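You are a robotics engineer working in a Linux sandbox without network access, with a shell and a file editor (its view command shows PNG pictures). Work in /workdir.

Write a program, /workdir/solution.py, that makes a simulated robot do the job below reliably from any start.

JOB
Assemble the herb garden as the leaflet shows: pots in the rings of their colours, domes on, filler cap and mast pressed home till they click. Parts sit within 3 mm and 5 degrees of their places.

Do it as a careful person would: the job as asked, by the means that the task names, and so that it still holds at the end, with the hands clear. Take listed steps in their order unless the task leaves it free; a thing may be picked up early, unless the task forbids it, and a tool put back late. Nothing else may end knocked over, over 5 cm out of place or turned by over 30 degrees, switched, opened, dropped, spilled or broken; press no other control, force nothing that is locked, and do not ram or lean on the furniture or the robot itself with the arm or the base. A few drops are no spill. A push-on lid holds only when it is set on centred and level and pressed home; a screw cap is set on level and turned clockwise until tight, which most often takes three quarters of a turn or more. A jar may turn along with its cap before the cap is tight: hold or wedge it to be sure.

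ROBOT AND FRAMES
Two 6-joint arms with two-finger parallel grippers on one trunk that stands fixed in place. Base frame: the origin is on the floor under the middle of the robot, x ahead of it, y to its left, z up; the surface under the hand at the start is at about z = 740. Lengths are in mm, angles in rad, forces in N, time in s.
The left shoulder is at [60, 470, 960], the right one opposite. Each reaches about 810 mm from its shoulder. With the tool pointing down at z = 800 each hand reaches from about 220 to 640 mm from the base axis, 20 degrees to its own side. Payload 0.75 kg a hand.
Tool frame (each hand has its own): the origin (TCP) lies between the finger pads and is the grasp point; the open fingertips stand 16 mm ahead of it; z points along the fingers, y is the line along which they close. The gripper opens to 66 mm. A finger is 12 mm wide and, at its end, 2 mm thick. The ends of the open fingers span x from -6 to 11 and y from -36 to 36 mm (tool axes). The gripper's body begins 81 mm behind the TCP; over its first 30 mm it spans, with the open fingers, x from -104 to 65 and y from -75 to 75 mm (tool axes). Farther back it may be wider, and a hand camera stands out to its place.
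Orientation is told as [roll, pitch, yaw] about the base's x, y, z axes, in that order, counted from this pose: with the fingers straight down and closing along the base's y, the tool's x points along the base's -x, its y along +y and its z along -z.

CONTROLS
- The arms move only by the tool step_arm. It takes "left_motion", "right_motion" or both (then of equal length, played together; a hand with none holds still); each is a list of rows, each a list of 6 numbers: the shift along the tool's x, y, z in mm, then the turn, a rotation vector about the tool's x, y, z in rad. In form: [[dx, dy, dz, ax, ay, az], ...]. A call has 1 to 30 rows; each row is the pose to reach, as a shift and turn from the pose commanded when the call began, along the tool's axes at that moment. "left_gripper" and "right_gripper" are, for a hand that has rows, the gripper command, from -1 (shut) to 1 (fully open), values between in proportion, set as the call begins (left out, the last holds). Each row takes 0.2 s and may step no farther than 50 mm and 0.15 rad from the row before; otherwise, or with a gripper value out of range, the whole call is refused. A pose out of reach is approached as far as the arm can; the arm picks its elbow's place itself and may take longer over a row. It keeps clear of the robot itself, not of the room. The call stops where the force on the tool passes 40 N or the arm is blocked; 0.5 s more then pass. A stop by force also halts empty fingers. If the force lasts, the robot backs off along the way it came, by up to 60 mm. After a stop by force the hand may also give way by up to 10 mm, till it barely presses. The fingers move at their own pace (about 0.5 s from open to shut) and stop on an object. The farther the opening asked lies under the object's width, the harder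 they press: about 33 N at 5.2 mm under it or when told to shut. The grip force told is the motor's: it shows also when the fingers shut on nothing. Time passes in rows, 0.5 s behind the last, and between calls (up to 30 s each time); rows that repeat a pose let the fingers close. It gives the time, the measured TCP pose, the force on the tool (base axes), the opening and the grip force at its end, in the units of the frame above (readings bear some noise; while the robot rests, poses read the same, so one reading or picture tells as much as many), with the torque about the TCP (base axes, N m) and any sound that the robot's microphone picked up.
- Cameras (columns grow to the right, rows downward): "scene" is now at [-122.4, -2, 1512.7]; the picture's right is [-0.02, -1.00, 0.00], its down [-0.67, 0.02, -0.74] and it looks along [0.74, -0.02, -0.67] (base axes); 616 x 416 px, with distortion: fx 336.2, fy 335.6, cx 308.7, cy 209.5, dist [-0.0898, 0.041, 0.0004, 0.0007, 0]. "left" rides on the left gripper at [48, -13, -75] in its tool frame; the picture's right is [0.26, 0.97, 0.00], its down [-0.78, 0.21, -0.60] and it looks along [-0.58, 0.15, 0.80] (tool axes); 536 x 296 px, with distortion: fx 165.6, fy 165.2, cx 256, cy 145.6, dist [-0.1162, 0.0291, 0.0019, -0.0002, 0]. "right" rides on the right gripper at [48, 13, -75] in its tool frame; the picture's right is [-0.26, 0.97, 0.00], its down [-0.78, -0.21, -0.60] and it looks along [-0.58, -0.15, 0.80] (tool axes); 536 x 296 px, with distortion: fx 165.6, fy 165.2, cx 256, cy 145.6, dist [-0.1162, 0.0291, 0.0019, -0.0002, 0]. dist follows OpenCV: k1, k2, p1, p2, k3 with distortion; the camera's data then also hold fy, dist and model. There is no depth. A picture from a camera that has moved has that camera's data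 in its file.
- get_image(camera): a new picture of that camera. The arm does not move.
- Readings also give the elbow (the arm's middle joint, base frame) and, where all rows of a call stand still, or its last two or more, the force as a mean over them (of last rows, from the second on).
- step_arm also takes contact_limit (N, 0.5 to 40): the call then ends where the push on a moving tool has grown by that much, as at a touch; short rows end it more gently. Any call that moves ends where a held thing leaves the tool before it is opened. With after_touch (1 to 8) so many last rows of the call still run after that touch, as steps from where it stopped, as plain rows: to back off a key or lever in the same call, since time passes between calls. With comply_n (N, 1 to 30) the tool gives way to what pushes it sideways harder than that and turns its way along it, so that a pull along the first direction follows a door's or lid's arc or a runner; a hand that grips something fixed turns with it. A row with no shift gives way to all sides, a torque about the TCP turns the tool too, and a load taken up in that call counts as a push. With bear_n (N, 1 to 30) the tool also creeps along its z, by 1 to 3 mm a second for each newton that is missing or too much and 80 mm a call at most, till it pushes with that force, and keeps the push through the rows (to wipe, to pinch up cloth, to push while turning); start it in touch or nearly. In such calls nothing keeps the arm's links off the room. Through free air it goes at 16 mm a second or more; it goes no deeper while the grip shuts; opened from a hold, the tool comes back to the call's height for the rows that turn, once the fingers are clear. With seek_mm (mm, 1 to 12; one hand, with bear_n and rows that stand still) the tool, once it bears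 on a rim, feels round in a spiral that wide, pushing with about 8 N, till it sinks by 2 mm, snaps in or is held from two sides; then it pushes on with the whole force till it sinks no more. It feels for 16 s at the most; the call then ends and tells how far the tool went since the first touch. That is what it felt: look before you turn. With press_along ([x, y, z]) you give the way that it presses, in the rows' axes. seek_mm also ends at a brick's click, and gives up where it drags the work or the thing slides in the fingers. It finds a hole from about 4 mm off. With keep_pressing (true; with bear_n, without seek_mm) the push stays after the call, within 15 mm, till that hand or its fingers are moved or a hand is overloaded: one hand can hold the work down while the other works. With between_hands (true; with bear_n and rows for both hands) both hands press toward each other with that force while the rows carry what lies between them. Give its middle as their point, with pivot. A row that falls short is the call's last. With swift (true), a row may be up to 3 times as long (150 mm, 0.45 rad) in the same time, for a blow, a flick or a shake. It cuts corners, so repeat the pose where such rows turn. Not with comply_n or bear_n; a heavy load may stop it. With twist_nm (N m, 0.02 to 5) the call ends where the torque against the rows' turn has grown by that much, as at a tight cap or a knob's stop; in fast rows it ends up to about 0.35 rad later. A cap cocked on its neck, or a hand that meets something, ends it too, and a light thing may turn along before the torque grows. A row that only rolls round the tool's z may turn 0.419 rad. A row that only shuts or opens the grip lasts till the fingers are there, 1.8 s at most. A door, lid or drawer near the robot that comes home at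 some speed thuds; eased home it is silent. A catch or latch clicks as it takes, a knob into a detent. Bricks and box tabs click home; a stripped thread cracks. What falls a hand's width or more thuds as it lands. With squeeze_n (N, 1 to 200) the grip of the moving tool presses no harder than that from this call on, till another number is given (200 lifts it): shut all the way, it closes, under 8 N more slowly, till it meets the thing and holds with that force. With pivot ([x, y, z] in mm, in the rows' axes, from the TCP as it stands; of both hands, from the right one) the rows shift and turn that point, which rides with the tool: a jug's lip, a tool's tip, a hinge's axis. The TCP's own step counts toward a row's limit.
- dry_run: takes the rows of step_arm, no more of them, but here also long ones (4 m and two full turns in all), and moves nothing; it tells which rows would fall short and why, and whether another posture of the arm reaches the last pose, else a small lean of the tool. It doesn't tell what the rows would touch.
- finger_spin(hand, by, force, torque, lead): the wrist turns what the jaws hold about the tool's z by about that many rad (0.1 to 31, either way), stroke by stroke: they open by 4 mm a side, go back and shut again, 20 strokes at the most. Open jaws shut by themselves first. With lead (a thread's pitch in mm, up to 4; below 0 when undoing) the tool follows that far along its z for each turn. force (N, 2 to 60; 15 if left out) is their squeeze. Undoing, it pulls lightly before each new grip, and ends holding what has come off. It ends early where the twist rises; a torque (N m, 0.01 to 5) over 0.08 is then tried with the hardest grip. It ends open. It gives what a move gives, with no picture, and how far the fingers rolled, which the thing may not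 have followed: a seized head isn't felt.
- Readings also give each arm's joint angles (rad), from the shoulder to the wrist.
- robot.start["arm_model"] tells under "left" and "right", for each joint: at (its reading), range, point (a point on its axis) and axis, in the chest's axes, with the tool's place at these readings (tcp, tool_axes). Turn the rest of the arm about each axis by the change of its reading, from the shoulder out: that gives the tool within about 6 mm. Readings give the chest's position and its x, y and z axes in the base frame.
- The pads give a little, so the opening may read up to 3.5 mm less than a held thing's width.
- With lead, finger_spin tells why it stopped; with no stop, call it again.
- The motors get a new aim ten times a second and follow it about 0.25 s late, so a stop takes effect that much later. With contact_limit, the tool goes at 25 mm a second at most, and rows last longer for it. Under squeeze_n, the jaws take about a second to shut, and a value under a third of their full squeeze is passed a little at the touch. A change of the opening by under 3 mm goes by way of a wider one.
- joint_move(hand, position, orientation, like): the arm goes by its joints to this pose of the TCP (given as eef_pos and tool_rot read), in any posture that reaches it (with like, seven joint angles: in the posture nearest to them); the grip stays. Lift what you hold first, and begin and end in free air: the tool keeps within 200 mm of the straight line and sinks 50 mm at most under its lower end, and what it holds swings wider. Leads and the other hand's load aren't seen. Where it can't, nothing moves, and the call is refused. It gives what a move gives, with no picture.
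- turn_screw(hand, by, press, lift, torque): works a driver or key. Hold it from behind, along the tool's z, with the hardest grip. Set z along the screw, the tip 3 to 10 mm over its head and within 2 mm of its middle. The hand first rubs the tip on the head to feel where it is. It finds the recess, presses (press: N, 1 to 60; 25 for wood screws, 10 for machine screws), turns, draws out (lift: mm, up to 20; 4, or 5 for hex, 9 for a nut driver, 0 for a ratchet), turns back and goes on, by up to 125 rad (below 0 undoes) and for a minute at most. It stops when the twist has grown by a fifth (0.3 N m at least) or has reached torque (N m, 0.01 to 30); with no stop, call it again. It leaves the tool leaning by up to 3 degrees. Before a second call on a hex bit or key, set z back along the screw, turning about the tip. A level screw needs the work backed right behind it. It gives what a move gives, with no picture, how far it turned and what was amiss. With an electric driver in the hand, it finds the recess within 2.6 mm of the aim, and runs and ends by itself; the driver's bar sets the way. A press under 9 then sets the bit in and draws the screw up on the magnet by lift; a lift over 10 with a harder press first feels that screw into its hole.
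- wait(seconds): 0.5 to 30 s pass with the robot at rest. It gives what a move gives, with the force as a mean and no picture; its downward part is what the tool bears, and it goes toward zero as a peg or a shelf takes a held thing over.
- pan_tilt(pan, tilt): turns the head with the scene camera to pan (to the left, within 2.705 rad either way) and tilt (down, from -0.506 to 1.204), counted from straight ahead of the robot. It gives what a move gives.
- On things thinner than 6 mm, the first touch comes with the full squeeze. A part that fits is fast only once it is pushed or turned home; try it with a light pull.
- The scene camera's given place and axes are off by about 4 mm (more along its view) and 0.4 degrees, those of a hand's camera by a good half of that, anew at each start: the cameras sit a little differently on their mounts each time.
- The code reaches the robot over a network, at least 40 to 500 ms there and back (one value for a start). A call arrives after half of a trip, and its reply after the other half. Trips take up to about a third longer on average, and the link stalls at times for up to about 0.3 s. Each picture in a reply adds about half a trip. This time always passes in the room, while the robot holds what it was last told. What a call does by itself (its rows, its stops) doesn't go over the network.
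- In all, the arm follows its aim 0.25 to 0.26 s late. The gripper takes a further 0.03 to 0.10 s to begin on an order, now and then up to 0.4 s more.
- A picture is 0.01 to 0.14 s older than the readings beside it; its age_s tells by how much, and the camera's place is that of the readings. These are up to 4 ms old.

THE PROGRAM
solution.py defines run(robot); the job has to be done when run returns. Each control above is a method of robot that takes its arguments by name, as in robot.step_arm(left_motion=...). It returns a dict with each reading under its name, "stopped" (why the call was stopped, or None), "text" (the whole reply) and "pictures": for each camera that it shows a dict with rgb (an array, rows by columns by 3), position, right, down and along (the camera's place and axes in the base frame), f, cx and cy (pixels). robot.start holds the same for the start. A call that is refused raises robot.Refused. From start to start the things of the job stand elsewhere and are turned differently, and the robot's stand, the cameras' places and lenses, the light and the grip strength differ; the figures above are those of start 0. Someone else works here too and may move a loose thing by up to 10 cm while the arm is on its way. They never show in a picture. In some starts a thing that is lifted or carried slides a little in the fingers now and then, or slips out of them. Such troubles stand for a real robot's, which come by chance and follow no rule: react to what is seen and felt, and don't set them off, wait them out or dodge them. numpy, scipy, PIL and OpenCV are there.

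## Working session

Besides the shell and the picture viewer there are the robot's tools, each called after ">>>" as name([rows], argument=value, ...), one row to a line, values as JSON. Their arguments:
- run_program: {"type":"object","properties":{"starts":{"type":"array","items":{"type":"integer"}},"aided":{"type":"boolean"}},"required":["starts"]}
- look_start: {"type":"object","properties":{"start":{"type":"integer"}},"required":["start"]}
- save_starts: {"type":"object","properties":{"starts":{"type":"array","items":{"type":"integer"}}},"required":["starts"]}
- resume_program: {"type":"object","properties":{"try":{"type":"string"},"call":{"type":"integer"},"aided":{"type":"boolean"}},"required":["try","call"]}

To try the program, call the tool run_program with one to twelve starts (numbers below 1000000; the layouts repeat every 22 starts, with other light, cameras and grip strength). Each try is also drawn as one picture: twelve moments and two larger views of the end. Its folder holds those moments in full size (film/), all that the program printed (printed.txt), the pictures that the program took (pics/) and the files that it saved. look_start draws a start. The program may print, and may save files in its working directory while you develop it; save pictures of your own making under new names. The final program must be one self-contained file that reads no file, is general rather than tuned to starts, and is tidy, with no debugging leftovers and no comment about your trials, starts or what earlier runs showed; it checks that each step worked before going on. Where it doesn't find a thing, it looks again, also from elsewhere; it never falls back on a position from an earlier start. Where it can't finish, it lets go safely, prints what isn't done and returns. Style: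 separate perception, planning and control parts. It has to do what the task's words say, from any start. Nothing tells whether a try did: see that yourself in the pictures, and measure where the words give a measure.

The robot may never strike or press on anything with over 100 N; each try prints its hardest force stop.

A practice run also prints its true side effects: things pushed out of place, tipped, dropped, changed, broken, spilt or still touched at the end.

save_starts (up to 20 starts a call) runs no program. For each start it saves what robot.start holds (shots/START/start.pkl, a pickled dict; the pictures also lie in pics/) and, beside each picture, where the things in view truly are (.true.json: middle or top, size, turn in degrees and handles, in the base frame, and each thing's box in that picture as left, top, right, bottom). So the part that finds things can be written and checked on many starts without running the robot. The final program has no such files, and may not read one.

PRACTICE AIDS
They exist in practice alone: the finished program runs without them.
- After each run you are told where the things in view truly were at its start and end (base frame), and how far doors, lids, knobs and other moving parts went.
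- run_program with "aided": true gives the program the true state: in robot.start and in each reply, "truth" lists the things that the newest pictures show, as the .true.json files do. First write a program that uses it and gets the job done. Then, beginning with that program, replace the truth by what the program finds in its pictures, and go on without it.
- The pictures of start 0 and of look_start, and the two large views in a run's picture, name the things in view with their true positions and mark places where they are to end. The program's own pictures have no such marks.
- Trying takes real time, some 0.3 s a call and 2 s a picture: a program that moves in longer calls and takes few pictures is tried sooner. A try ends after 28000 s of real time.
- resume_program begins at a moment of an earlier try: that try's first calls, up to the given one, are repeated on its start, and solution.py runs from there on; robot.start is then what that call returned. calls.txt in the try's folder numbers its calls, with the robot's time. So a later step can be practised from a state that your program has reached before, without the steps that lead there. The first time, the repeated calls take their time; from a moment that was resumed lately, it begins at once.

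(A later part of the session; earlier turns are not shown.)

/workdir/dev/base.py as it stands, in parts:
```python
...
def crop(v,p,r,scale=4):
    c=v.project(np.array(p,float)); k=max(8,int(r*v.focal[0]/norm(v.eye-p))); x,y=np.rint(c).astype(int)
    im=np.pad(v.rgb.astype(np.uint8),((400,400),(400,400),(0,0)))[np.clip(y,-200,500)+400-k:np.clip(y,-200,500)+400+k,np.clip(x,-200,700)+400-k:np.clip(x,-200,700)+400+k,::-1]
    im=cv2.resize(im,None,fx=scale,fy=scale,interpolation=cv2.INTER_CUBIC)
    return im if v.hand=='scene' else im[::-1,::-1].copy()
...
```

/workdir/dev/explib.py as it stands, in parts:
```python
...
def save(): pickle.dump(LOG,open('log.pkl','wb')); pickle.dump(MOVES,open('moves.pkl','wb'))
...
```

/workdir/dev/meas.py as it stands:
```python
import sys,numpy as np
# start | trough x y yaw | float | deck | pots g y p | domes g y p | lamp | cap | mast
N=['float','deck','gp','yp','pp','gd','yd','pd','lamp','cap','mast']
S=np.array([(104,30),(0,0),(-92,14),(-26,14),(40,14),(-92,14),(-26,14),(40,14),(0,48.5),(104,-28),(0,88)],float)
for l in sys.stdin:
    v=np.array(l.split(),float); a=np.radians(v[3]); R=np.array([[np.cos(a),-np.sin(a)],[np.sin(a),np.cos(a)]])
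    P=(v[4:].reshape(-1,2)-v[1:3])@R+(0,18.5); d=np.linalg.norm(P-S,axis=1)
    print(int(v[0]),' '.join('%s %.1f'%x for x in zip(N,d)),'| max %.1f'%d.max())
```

>>> run_program(starts=[592,593,594,595,596,597,598,599,600,601])

```text
start 592: the program ran to its end; ended at 701 s after 400 calls; force stops 0; side effects: none; picture: runs/068_start592/film.png
truly, at the start (base frame, mm): herb trough middle [575.0, -39.0, 776.0], turned -93.0 degrees; float gauge middle [418.0, -190.0, 781.0], turned -90.0 degrees; pot deck middle [430.0, 308.0, 755.0], turned -85.0 degrees; basil pot middle [360.0, -323.0, 777.0], turned -96.0 degrees; seedling dome middle [421.0, -466.0, 761.0], turned -98.0 degrees; thyme pot middle [546.0, -273.0, 777.0], turned -95.0 degrees; seedling dome middle [627.0, -356.0, 761.0], turned -81.0 degrees; sage pot middle [451.0, -304.0, 777.0], turned -67.0 degrees; seedling dome middle [661.0, -462.0, 761.0], turned -95.0 degrees; grow lamp middle [604.0, 264.0, 755.0], turned -82.0 degrees; filler cap middle [493.0, -391.0, 748.0], turned -77.0 degrees; lamp mast middle [641.0, -241.0, 863.0], turned -102.0 degrees; mast holder middle [641.0, -241.0, 760.0], turned -102.0 degrees
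truly, at the end (base frame, mm): herb trough middle [381.0, -17.0, 776.0], turned -102.0 degrees; float gauge middle [370.0, -121.0, 791.0], turned -118.0 degrees; pot deck middle [364.0, -12.0, 817.0], turned -102.0 degrees; basil pot middle [397.0, 74.0, 799.0], turned 12.0 degrees; seedling dome middle [396.0, 74.0, 834.0], turned -73.0 degrees; thyme pot middle [383.0, 9.0, 799.0], turned -79.0 degrees; seedling dome middle [383.0, 10.0, 834.0], turned -34.0 degrees; sage pot middle [369.0, -55.0, 799.0], turned -37.0 degrees; seedling dome middle [370.0, -55.0, 834.0], turned -47.0 degrees; grow lamp middle [410.0, -23.0, 976.0], turned -102.0 degrees; filler cap middle [314.0, -108.0, 817.0], turned -31.0 degrees; lamp mast middle [449.0, -32.0, 877.0], turned -12.0 degrees
The herb garden is assembled.

start 593: the program ran to its end; ended at 696 s after 466 calls; force stops 0; side effects: none; picture: runs/068_start593/film.png
truly, at the start (base frame, mm): herb trough middle [499.0, -17.0, 776.0], turned -76.0 degrees; float gauge middle [325.0, -158.0, 781.0], turned -91.0 degrees; pot deck middle [478.0, 298.0, 755.0], turned -100.0 degrees; basil pot middle [378.0, -398.0, 777.0], turned -96.0 degrees; seedling dome middle [463.0, -465.0, 761.0], turned -62.0 degrees; thyme pot middle [553.0, -227.0, 777.0], turned -91.0 degrees; seedling dome middle [701.0, -354.0, 761.0], turned -64.0 degrees; sage pot middle [378.0, -323.0, 777.0], turned -84.0 degrees; seedling dome middle [655.0, -461.0, 761.0], turned -107.0 degrees; grow lamp middle [658.0, 328.0, 755.0], turned -102.0 degrees; filler cap middle [538.0, -308.0, 748.0], turned -112.0 degrees; lamp mast middle [643.0, -267.0, 863.0], turned -91.0 degrees; mast holder middle [643.0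, -267.0, 760.0], turned -91.0 degrees
truly, at the end (base frame, mm): herb trough middle [381.0, 3.0, 776.0], turned -89.0 degrees; float gauge middle [393.0, -101.0, 791.0], turned -105.0 degrees; pot deck middle [362.0, 4.0, 817.0], turned -89.0 degrees; basil pot middle [374.0, 96.0, 799.0], turned -126.0 degrees; seedling dome middle [376.0, -36.0, 834.0], turned -1.0 degrees; thyme pot middle [376.0, 30.0, 799.0], turned -62.0 degrees; seedling dome middle [375.0, 97.0, 834.0], turned -33.0 degrees; sage pot middle [377.0, -35.0, 799.0], turned -56.0 degrees; seedling dome middle [375.0, 30.0, 834.0], turned -46.0 degrees; grow lamp middle [410.0, 4.0, 976.0], turned -90.0 degrees; filler cap middle [336.0, -100.0, 817.0], turned -97.0 degrees; lamp mast middle [450.0, 4.0, 877.0], turned 0.0 degrees; mast holder middle [643.0, -269.0, 760.0], turned -92.0 degrees
purple pot, attempt 1: stopped in row 6 (right hand): the held thing left the tool; the commanded pose is now the measured one
While backing off: the purple pot has slipped out of the hand
The herb garden is assembled.

start 594: the program ran to its end; ended at 694 s after 409 calls; force stops 0; side effects: none; picture: runs/068_start594/film.png
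truly, at the start (base frame, mm): herb trough middle [563.0, -26.0, 776.0], turned -98.0 degrees; float gauge middle [408.0, -164.0, 781.0], turned -105.0 degrees; pot deck middle [441.0, 296.0, 755.0], turned -93.0 degrees; basil pot middle [372.0, -375.0, 777.0], turned -56.0 degrees; seedling dome middle [463.0, -443.0, 761.0], turned -100.0 degrees; thyme pot middle [526.0, -246.0, 777.0], turned -81.0 degrees; seedling dome middle [644.0, -340.0, 761.0], turned -78.0 degrees; sage pot middle [384.0, -263.0, 777.0], turned -54.0 degrees; seedling dome middle [626.0, -438.0, 761.0], turned -52.0 degrees; grow lamp middle [619.0, 284.0, 755.0], turned -72.0 degrees; filler cap middle [466.0, -332.0, 748.0], turned -66.0 degrees; lamp mast middle [626.0, -256.0, 863.0], turned -82.0 degrees; mast holder middle [626.0, -256.0, 760.0], turned -82.0 degrees
truly, at the end (base frame, mm): herb trough middle [379.0, -16.0, 776.0], turned -102.0 degrees; float gauge middle [368.0, -120.0, 791.0], turned -117.0 degrees; pot deck middle [362.0, -11.0, 817.0], turned -102.0 degrees; basil pot middle [395.0, 77.0, 799.0], turned -83.0 degrees; seedling dome middle [367.0, -53.0, 834.0], turned -53.0 degrees; thyme pot middle [381.0, 11.0, 799.0], turned -31.0 degrees; seedling dome middle [380.0, 11.0, 834.0], turned -61.0 degrees; sage pot middle [367.0, -53.0, 799.0], turned -36.0 degrees; seedling dome middle [395.0, 76.0, 834.0], turned 11.0 degrees; grow lamp middle [408.0, -22.0, 976.0], turned -102.0 degrees; filler cap middle [313.0, -107.0, 817.0], turned -33.0 degrees; lamp mast middle [447.0, -30.0, 877.0], turned -12.0 degrees; mast holder middle [625.0, -257.0, 760.0], turned -82.0 degrees
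The herb garden is assembled.

start 595: the program ran to its end; ended at 797 s after 541 calls; force stops 0; side effects: none; picture: runs/068_start595/film.png
truly, at the start (base frame, mm): herb trough middle [578.0, -9.0, 776.0], turned -82.0 degrees; float gauge middle [429.0, -175.0, 781.0], turned -70.0 degrees; pot deck middle [418.0, 308.0, 755.0], turned -95.0 degrees; basil pot middle [369.0, -361.0, 777.0], turned -88.0 degrees; seedling dome middle [455.0, -408.0, 761.0], turned -126.0 degrees; thyme pot middle [561.0, -229.0, 777.0], turned -110.0 degrees; seedling dome middle [692.0, -324.0, 761.0], turned -63.0 degrees; sage pot middle [477.0, -304.0, 777.0], turned -96.0 degrees; seedling dome middle [548.0, -461.0, 761.0], turned -74.0 degrees; grow lamp middle [574.0, 283.0, 755.0], turned -84.0 degrees; filler cap middle [608.0, -333.0, 748.0], turned -74.0 degrees; lamp mast middle [672.0, -215.0, 863.0], turned -88.0 degrees; mast holder middle [672.0, -215.0, 760.0], turned -88.0 degrees
truly, at the end (base frame, mm): herb trough middle [379.0, 2.0, 776.0], turned -90.0 degrees; float gauge middle [391.0, -102.0, 791.0], turned -129.0 degrees; pot deck middle [360.0, 1.0, 817.0], turned -90.0 degrees; basil pot middle [375.0, 92.0, 799.0], turned -116.0 degrees; seedling dome middle [375.0, -39.0, 834.0], turned -75.0 degrees; thyme pot middle [375.0, 27.0, 799.0], turned -78.0 degrees; seedling dome middle [374.0, 26.0, 834.0], turned -17.0 degrees; sage pot middle [374.0, -40.0, 799.0], turned -43.0 degrees; seedling dome middle [375.0, 92.0, 834.0], turned -45.0 degrees; grow lamp middle [409.0, 1.0, 976.0], turned -90.0 degrees; filler cap middle [333.0, -103.0, 817.0], turned -29.0 degrees; lamp mast middle [449.0, 2.0,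 877.0], turned 0.0 degrees
purple pot, attempt 1: stopped in row 9 (right hand): the held thing left the tool; the commanded pose is now the measured one
While backing off: the purple pot has slipped out of the hand
The herb garden is assembled.

start 596: the program ran to its end; ended at 718 s after 451 calls; force stops 0; side effects: none; picture: runs/068_start596/film.png
truly, at the start (base frame, mm): herb trough middle [554.0, -40.0, 776.0], turned -98.0 degrees; float gauge middle [399.0, -166.0, 781.0], turned -75.0 degrees; pot deck middle [471.0, 287.0, 755.0], turned -86.0 degrees; basil pot middle [349.0, -330.0, 777.0], turned -96.0 degrees; seedling dome middle [539.0, -436.0, 761.0], turned -66.0 degrees; thyme pot middle [550.0, -269.0, 777.0], turned -87.0 degrees; seedling dome middle [641.0, -344.0, 761.0], turned -107.0 degrees; sage pot middle [468.0, -301.0, 777.0], turned -97.0 degrees; seedling dome middle [624.0, -476.0, 761.0], turned -109.0 degrees; grow lamp middle [696.0, 271.0, 755.0], turned -59.0 degrees; filler cap middle [424.0, -383.0, 748.0], turned -55.0 degrees; lamp mast middle [635.0, -245.0, 863.0], turned -90.0 degrees; mast holder middle [635.0, -245.0, 760.0], turned -90.0 degrees
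truly, at the end (base frame, mm): herb trough middle [380.0, -11.0, 776.0], turned -102.0 degrees; float gauge middle [369.0, -115.0, 791.0], turned -87.0 degrees; pot deck middle [361.0, -8.0, 817.0], turned -102.0 degrees; basil pot middle [393.0, 79.0, 799.0], turned 11.0 degrees; seedling dome middle [379.0, 15.0, 834.0], turned -3.0 degrees; thyme pot middle [379.0, 14.0, 799.0], turned -68.0 degrees; seedling dome middle [366.0, -50.0, 834.0], turned -74.0 degrees; sage pot middle [366.0, -50.0, 799.0], turned -65.0 degrees; seedling dome middle [393.0, 79.0, 834.0], turned -43.0 degrees; grow lamp middle [409.0, -17.0, 976.0], turned -102.0 degrees; filler cap middle [313.0, -104.0, 817.0], turned -25.0 degrees; lamp mast middle [448.0, -26.0, 877.0], turned -12.0 degrees; mast holder middle [634.0, -245.0, 760.0], turned -90.0 degrees
The herb garden is assembled.

start 597: the program ran to its end; ended at 948 s after 561 calls; force stops 0; side effects: none; picture: runs/068_start597/film.png
truly, at the start (base frame, mm): herb trough middle [566.0, -15.0, 776.0], turned -78.0 degrees; float gauge middle [366.0, -146.0, 781.0], turned -120.0 degrees; pot deck middle [396.0, 311.0, 755.0], turned -101.0 degrees; basil pot middle [358.0, -292.0, 777.0], turned -51.0 degrees; seedling dome middle [462.0, -457.0, 761.0], turned -56.0 degrees; thyme pot middle [540.0, -260.0, 777.0], turned -75.0 degrees; seedling dome middle [677.0, -347.0, 761.0], turned -92.0 degrees; sage pot middle [451.0, -299.0, 777.0], turned -87.0 degrees; seedling dome middle [621.0, -469.0, 761.0], turned -109.0 degrees; grow lamp middle [629.0, 341.0, 755.0], turned -100.0 degrees; filler cap middle [598.0, -364.0, 748.0], turned -92.0 degrees; lamp mast middle [647.0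, -253.0, 863.0], turned -104.0 degrees; mast holder middle [647.0, -253.0, 760.0], turned -104.0 degrees
truly, at the end (base frame, mm): herb trough middle [381.0, -2.0, 776.0], turned -89.0 degrees; float gauge middle [394.0, -106.0, 791.0], turned 166.0 degrees; pot deck middle [362.0, -1.0, 817.0], turned -89.0 degrees; basil pot middle [375.0, 91.0, 799.0], turned -92.0 degrees; seedling dome middle [377.0, -43.0, 834.0], turned 4.0 degrees; thyme pot middle [375.0, 25.0, 799.0], turned -57.0 degrees; seedling dome middle [374.0, 90.0, 834.0], turned -62.0 degrees; sage pot middle [376.0, -41.0, 799.0], turned -56.0 degrees; seedling dome middle [375.0, 25.0, 834.0], turned -46.0 degrees; grow lamp middle [411.0, -2.0, 976.0], turned -89.0 degrees; filler cap middle [336.0, -106.0, 817.0], turned -45.0 degrees; lamp mast middle [450.0, -1.0, 877.0], turned 1.0 degrees
green pot, attempt 1: the green pot is not where it was
The herb garden is assembled.

start 598: the program ran to its end; ended at 1095 s after 803 calls; force stops 0; side effects: none; picture: runs/068_start598/film.png
truly, at the start (base frame, mm): herb trough middle [579.0, -43.0, 776.0], turned -94.0 degrees; float gauge middle [502.0, -224.0, 781.0], turned -84.0 degrees; pot deck middle [455.0, 285.0, 755.0], turned -65.0 degrees; basil pot middle [361.0, -415.0, 777.0], turned -59.0 degrees; seedling dome middle [453.0, -475.0, 761.0], turned -100.0 degrees; thyme pot middle [560.0, -296.0, 777.0], turned -91.0 degrees; seedling dome middle [647.0, -357.0, 761.0], turned -73.0 degrees; sage pot middle [389.0, -241.0, 777.0], turned -109.0 degrees; seedling dome middle [531.0, -421.0, 761.0], turned -90.0 degrees; grow lamp middle [665.0, 276.0, 755.0], turned -104.0 degrees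; filler cap middle [572.0, -358.0, 748.0], turned -92.0 degrees; lamp mast middle [639.0, -246.0, 863.0], turned -91.0 degrees; mast holder middle [639.0, -246.0, 760.0], turned -91.0 degrees
truly, at the end (base frame, mm): herb trough middle [377.0, -27.0, 776.0], turned -108.0 degrees; float gauge middle [355.0, -129.0, 791.0], turned -98.0 degrees; pot deck middle [360.0, -22.0, 817.0], turned -108.0 degrees; basil pot middle [402.0, 61.0, 799.0], turned 58.0 degrees; seedling dome middle [380.0, -2.0, 834.0], turned -45.0 degrees; thyme pot middle [381.0, -2.0, 799.0], turned -34.0 degrees; seedling dome middle [401.0, 61.0, 834.0], turned -32.0 degrees; sage pot middle [361.0, -64.0, 799.0], turned -96.0 degrees; seedling dome middle [360.0, -65.0, 834.0], turned -33.0 degrees; grow lamp middle [405.0, -37.0, 976.0], turned -108.0 degrees; filler cap middle [301.0, -112.0, 817.0], turned -112.0 degrees; lamp mast middle [443.0, -49.0, 877.0], turned -18.0 degrees
mast, attempt 1: the mast does not go in
The herb garden is assembled.

start 599: the program ran to its end; ended at 660 s after 435 calls; force stops 0; side effects: none; picture: runs/068_start599/film.png
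truly, at the start (base frame, mm): herb trough middle [530.0, -39.0, 776.0], turned -80.0 degrees; float gauge middle [360.0, -109.0, 781.0], turned -99.0 degrees; pot deck middle [492.0, 305.0, 755.0], turned -99.0 degrees; basil pot middle [348.0, -302.0, 777.0], turned -55.0 degrees; seedling dome middle [474.0, -476.0, 761.0], turned -77.0 degrees; thyme pot middle [544.0, -243.0, 777.0], turned -75.0 degrees; seedling dome middle [611.0, -352.0, 761.0], turned -78.0 degrees; sage pot middle [339.0, -210.0, 777.0], turned -106.0 degrees; seedling dome middle [640.0, -457.0, 761.0], turned -75.0 degrees; grow lamp middle [711.0, 262.0, 755.0], turned -111.0 degrees; filler cap middle [454.0, -379.0, 748.0], turned -55.0 degrees; lamp mast middle [648.0, -251.0, 863.0], turned -95.0 degrees; mast holder middle [648.0, -251.0, 760.0], turned -95.0 degrees
truly, at the end (base frame, mm): herb trough middle [369.0, -2.0, 776.0], turned -90.0 degrees; float gauge middle [381.0, -105.0, 791.0], turned -142.0 degrees; pot deck middle [351.0, -2.0, 817.0], turned -90.0 degrees; basil pot middle [365.0, 90.0, 799.0], turned -98.0 degrees; seedling dome middle [365.0, -43.0, 834.0], turned -18.0 degrees; thyme pot middle [365.0, 24.0, 799.0], turned -45.0 degrees; seedling dome middle [364.0, 89.0, 834.0], turned -33.0 degrees; sage pot middle [365.0, -43.0, 799.0], turned -92.0 degrees; seedling dome middle [364.0, 23.0, 834.0], turned -15.0 degrees; grow lamp middle [399.0, -2.0, 976.0], turned -90.0 degrees; filler cap middle [323.0, -106.0, 817.0], turned -12.0 degrees; lamp mast middle [439.0, -2.0, 877.0], turned 0.0 degrees
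The herb garden is assembled.

start 600: the program ran to its end; ended at 713 s after 465 calls; force stops 0; side effects: none; picture: runs/068_start600/film.png
truly, at the start (base frame, mm): herb trough middle [506.0, -43.0, 776.0], turned -97.0 degrees; float gauge middle [521.0, -230.0, 781.0], turned -79.0 degrees; pot deck middle [405.0, 277.0, 755.0], turned -57.0 degrees; basil pot middle [401.0, -430.0, 777.0], turned -68.0 degrees; seedling dome middle [510.0, -444.0, 761.0], turned -105.0 degrees; thyme pot middle [591.0, -267.0, 777.0], turned -84.0 degrees; seedling dome middle [614.0, -348.0, 761.0], turned -104.0 degrees; sage pot middle [483.0, -300.0, 777.0], turned -86.0 degrees; seedling dome middle [697.0, -449.0, 761.0], turned -68.0 degrees; grow lamp middle [612.0, 315.0, 755.0], turned -96.0 degrees; filler cap middle [535.0, -365.0, 748.0], turned -86.0 degrees; lamp mast middle [686.0, -256.0, 863.0], turned -83.0 degrees; mast holder middle [686.0, -256.0, 760.0], turned -83.0 degrees
truly, at the end (base frame, mm): herb trough middle [379.0, -23.0, 776.0], turned -108.0 degrees; float gauge middle [358.0, -126.0, 791.0], turned -48.0 degrees; pot deck middle [363.0, -17.0, 817.0], turned -108.0 degrees; basil pot middle [404.0, 65.0, 799.0], turned 17.0 degrees; seedling dome middle [404.0, 65.0, 834.0], turned -85.0 degrees; thyme pot middle [384.0, 3.0, 799.0], turned -42.0 degrees; seedling dome middle [383.0, 3.0, 834.0], turned -61.0 degrees; sage pot middle [364.0, -60.0, 799.0], turned -25.0 degrees; seedling dome middle [364.0, -61.0, 834.0], turned -10.0 degrees; grow lamp middle [408.0, -33.0, 976.0], turned -107.0 degrees; filler cap middle [304.0, -108.0, 817.0], turned -28.0 degrees; lamp mast middle [445.0,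 -44.0, 877.0], turned -17.0 degrees
purple pot, attempt 1: the purple pot is not where it was
The herb garden is assembled.

start 601: the program ran to its end; ended at 695 s after 421 calls; force stops 0; side effects: none; picture: runs/068_start601/film.png
truly, at the start (base frame, mm): herb trough middle [550.0, -40.0, 776.0], turned -79.0 degrees; float gauge middle [355.0, -167.0, 781.0], turned -88.0 degrees; pot deck middle [394.0, 297.0, 755.0], turned -73.0 degrees; basil pot middle [417.0, -421.0, 777.0], turned -118.0 degrees; seedling dome middle [538.0, -464.0, 761.0], turned -97.0 degrees; thyme pot middle [559.0, -252.0, 777.0], turned -78.0 degrees; seedling dome middle [631.0, -346.0, 761.0], turned -100.0 degrees; sage pot middle [390.0, -276.0, 777.0], turned -94.0 degrees; seedling dome middle [710.0, -454.0, 761.0], turned -86.0 degrees; grow lamp middle [652.0, 341.0, 755.0], turned -108.0 degrees; filler cap middle [473.0, -303.0, 748.0], turned -126.0 degrees; lamp mast middle [650.0, -254.0, 863.0], turned -95.0 degrees
truly, at the end (base frame, mm): herb trough middle [380.0, -18.0, 776.0], turned -96.0 degrees; float gauge middle [379.0, -122.0, 791.0], turned -126.0 degrees; pot deck middle [361.0, -16.0, 817.0], turned -96.0 degrees; basil pot middle [386.0, 74.0, 799.0], turned -139.0 degrees; seedling dome middle [385.0, 73.0, 834.0], turned -81.0 degrees; thyme pot middle [377.0, 8.0, 799.0], turned -56.0 degrees; seedling dome middle [370.0, -58.0, 834.0], turned -61.0 degrees; sage pot middle [370.0, -58.0, 799.0], turned -68.0 degrees; seedling dome middle [377.0, 7.0, 834.0], turned -32.0 degrees; grow lamp middle [410.0, -21.0, 976.0], turned -97.0 degrees; filler cap middle [322.0, -117.0, 817.0], turned -87.0 degrees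; lamp mast middle [449.0, -26.0, 877.0], turned -7.0 degrees
The herb garden is assembled.
```

```bash
cd /workdir/dev; python meas.py <<'EOF'
592 381 -17 -102 370 -121 364 -12 397 74 383 9 369 -55 396 74 383 10 370 -55 410 -23 314 -108 449 -32
593 381 3 -89 393 -101 362 4 374 96 376 30 377 -35 375 97 375 30 376 -36 410 4 336 -100 450 4
594 379 -16 -102 368 -120 362 -11 395 77 381 11 367 -53 395 76 380 11 367 -53 408 -22 313 -107 447 -30
595 379 2 -90 391 -102 360 1 375 92 375 27 374 -40 375 92 374 26 375 -39 409 1 333 -103 449 2
596 380 -11 -102 369 -115 361 -8 393 79 379 14 366 -50 393 79 379 15 366 -50 409 -17 313 -104 448 -26
597 381 -2 -89 394 -106 362 -1 375 91 375 25 376 -41 374 90 375 25 377 -43 411 -2 336 -106 450 -1
598 377 -27 -108 355 -129 360 -22 402 61 381 -2 361 -64 401 61 380 -2 360 -65 405 -37 301 -112 443 -49
599 369 -2 -90 381 -105 351 -2 365 90 365 24 365 -43 364 89 364 23 365 -43 399 -2 323 -106 439 -2
600 379 -23 -108 358 -126 363 -17 404 65 384 3 364 -60 404 65 383 3 364 -61 408 -33 304 -108 445 -44
601 380 -18 -96 379 -122 361 -16 386 74 377 8 370 -58 385 73 377 7 370 -58 410 -21 322 -117 449 -26
EOF
cd ..; cmp solution.py solution_run068.py && echo final-is-run068; grep -c -E "pickle|truth|RESUME" solution.py; python - <<'EOF'
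from PIL import Image
import glob
W=Image.new('RGB',(1600,810))
for k,s in enumerate(range(592,602)):
    f=sorted(glob.glob(f'runs/068_start{s}/film/11_*.png'))[0]
    im=Image.open(f); w,h=im.size
    W.paste(im.crop((w*0.22,h*0.2,w*0.78,h*0.76)).resize((400,270),Image.LANCZOS),(400*(k%4),270*(k//4)))
W.save('/tmp/end068.png')
EOF
```

```text
592 float 0.6 deck 1.6 gp 1.3 yp 1.1 pp 0.7 gd 0.3 yd 1.2 pd 1.7 lamp 0.4 cap 1.1 mast 0.6 | max 1.7
593 float 1.3 deck 1.4 gp 1.4 yp 1.1 pp 2.1 gd 2.1 yd 1.5 pd 1.6 lamp 1.1 cap 1.8 mast 0.5 | max 2.1
594 float 0.6 deck 1.6 gp 2.4 yp 1.2 pp 1.4 gd 1.7 yd 0.6 pd 1.4 lamp 0.4 cap 1.5 mast 0.5 | max 2.4
595 float 0.5 deck 1.1 gp 2.1 yp 1.1 pp 2.1 gd 2.1 yd 2.1 pd 1.1 lamp 1.0 cap 1.1 mast 0.5 | max 2.1
596 float 0.6 deck 1.2 gp 2.0 yp 2.4 pp 1.5 gd 2.0 yd 2.0 pd 1.5 lamp 0.4 cap 0.9 mast 0.6 | max 2.4
597 float 0.4 deck 1.4 gp 1.1 yp 1.5 pp 1.6 gd 0.9 yd 1.5 pd 0.9 lamp 0.5 cap 0.9 mast 0.5 | max 1.6
598 float 0.9 deck 0.9 gp 1.2 yp 1.1 pp 0.7 gd 0.9 yd 1.3 pd 1.4 lamp 0.9 cap 0.6 mast 0.5 | max 1.4
599 float 1.1 deck 0.5 gp 0.5 yp 0.5 pp 1.1 gd 1.1 yd 1.1 pd 1.1 lamp 0.0 cap 0.5 mast 0.5 | max 1.1
600 float 0.6 deck 1.6 gp 1.2 yp 1.3 pp 1.7 gd 1.2 yd 0.3 pd 2.1 lamp 0.9 cap 1.4 mast 0.5 | max 2.1
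601 float 1.7 deck 0.6 gp 0.9 yp 1.3 pp 1.5 gd 1.0 yd 1.8 pd 1.5 lamp 0.2 cap 1.0 mast 0.7 | max 1.8
final-is-run068
0
```

View /tmp/end068.png

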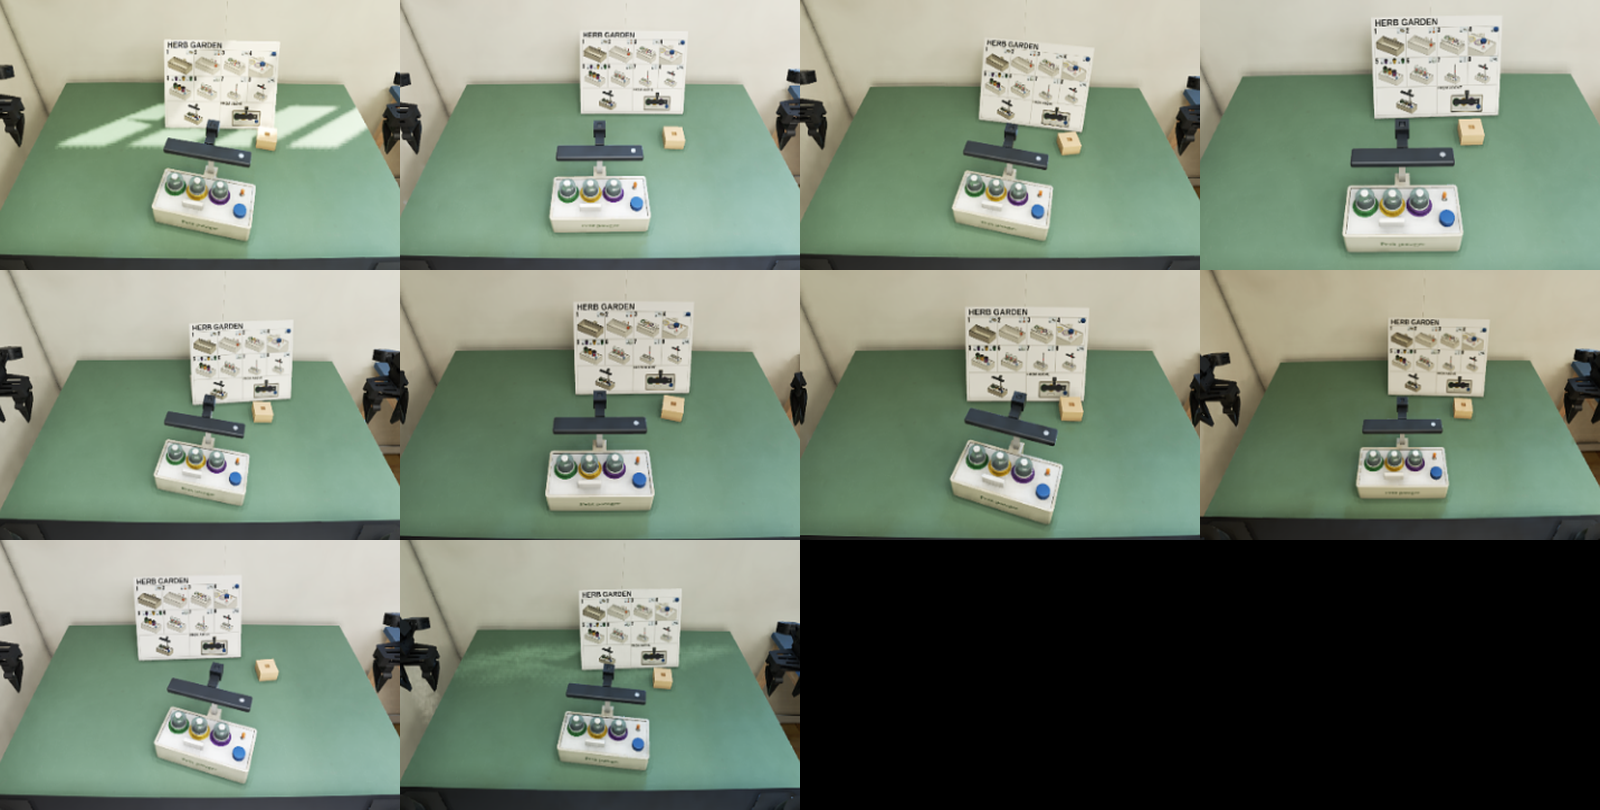

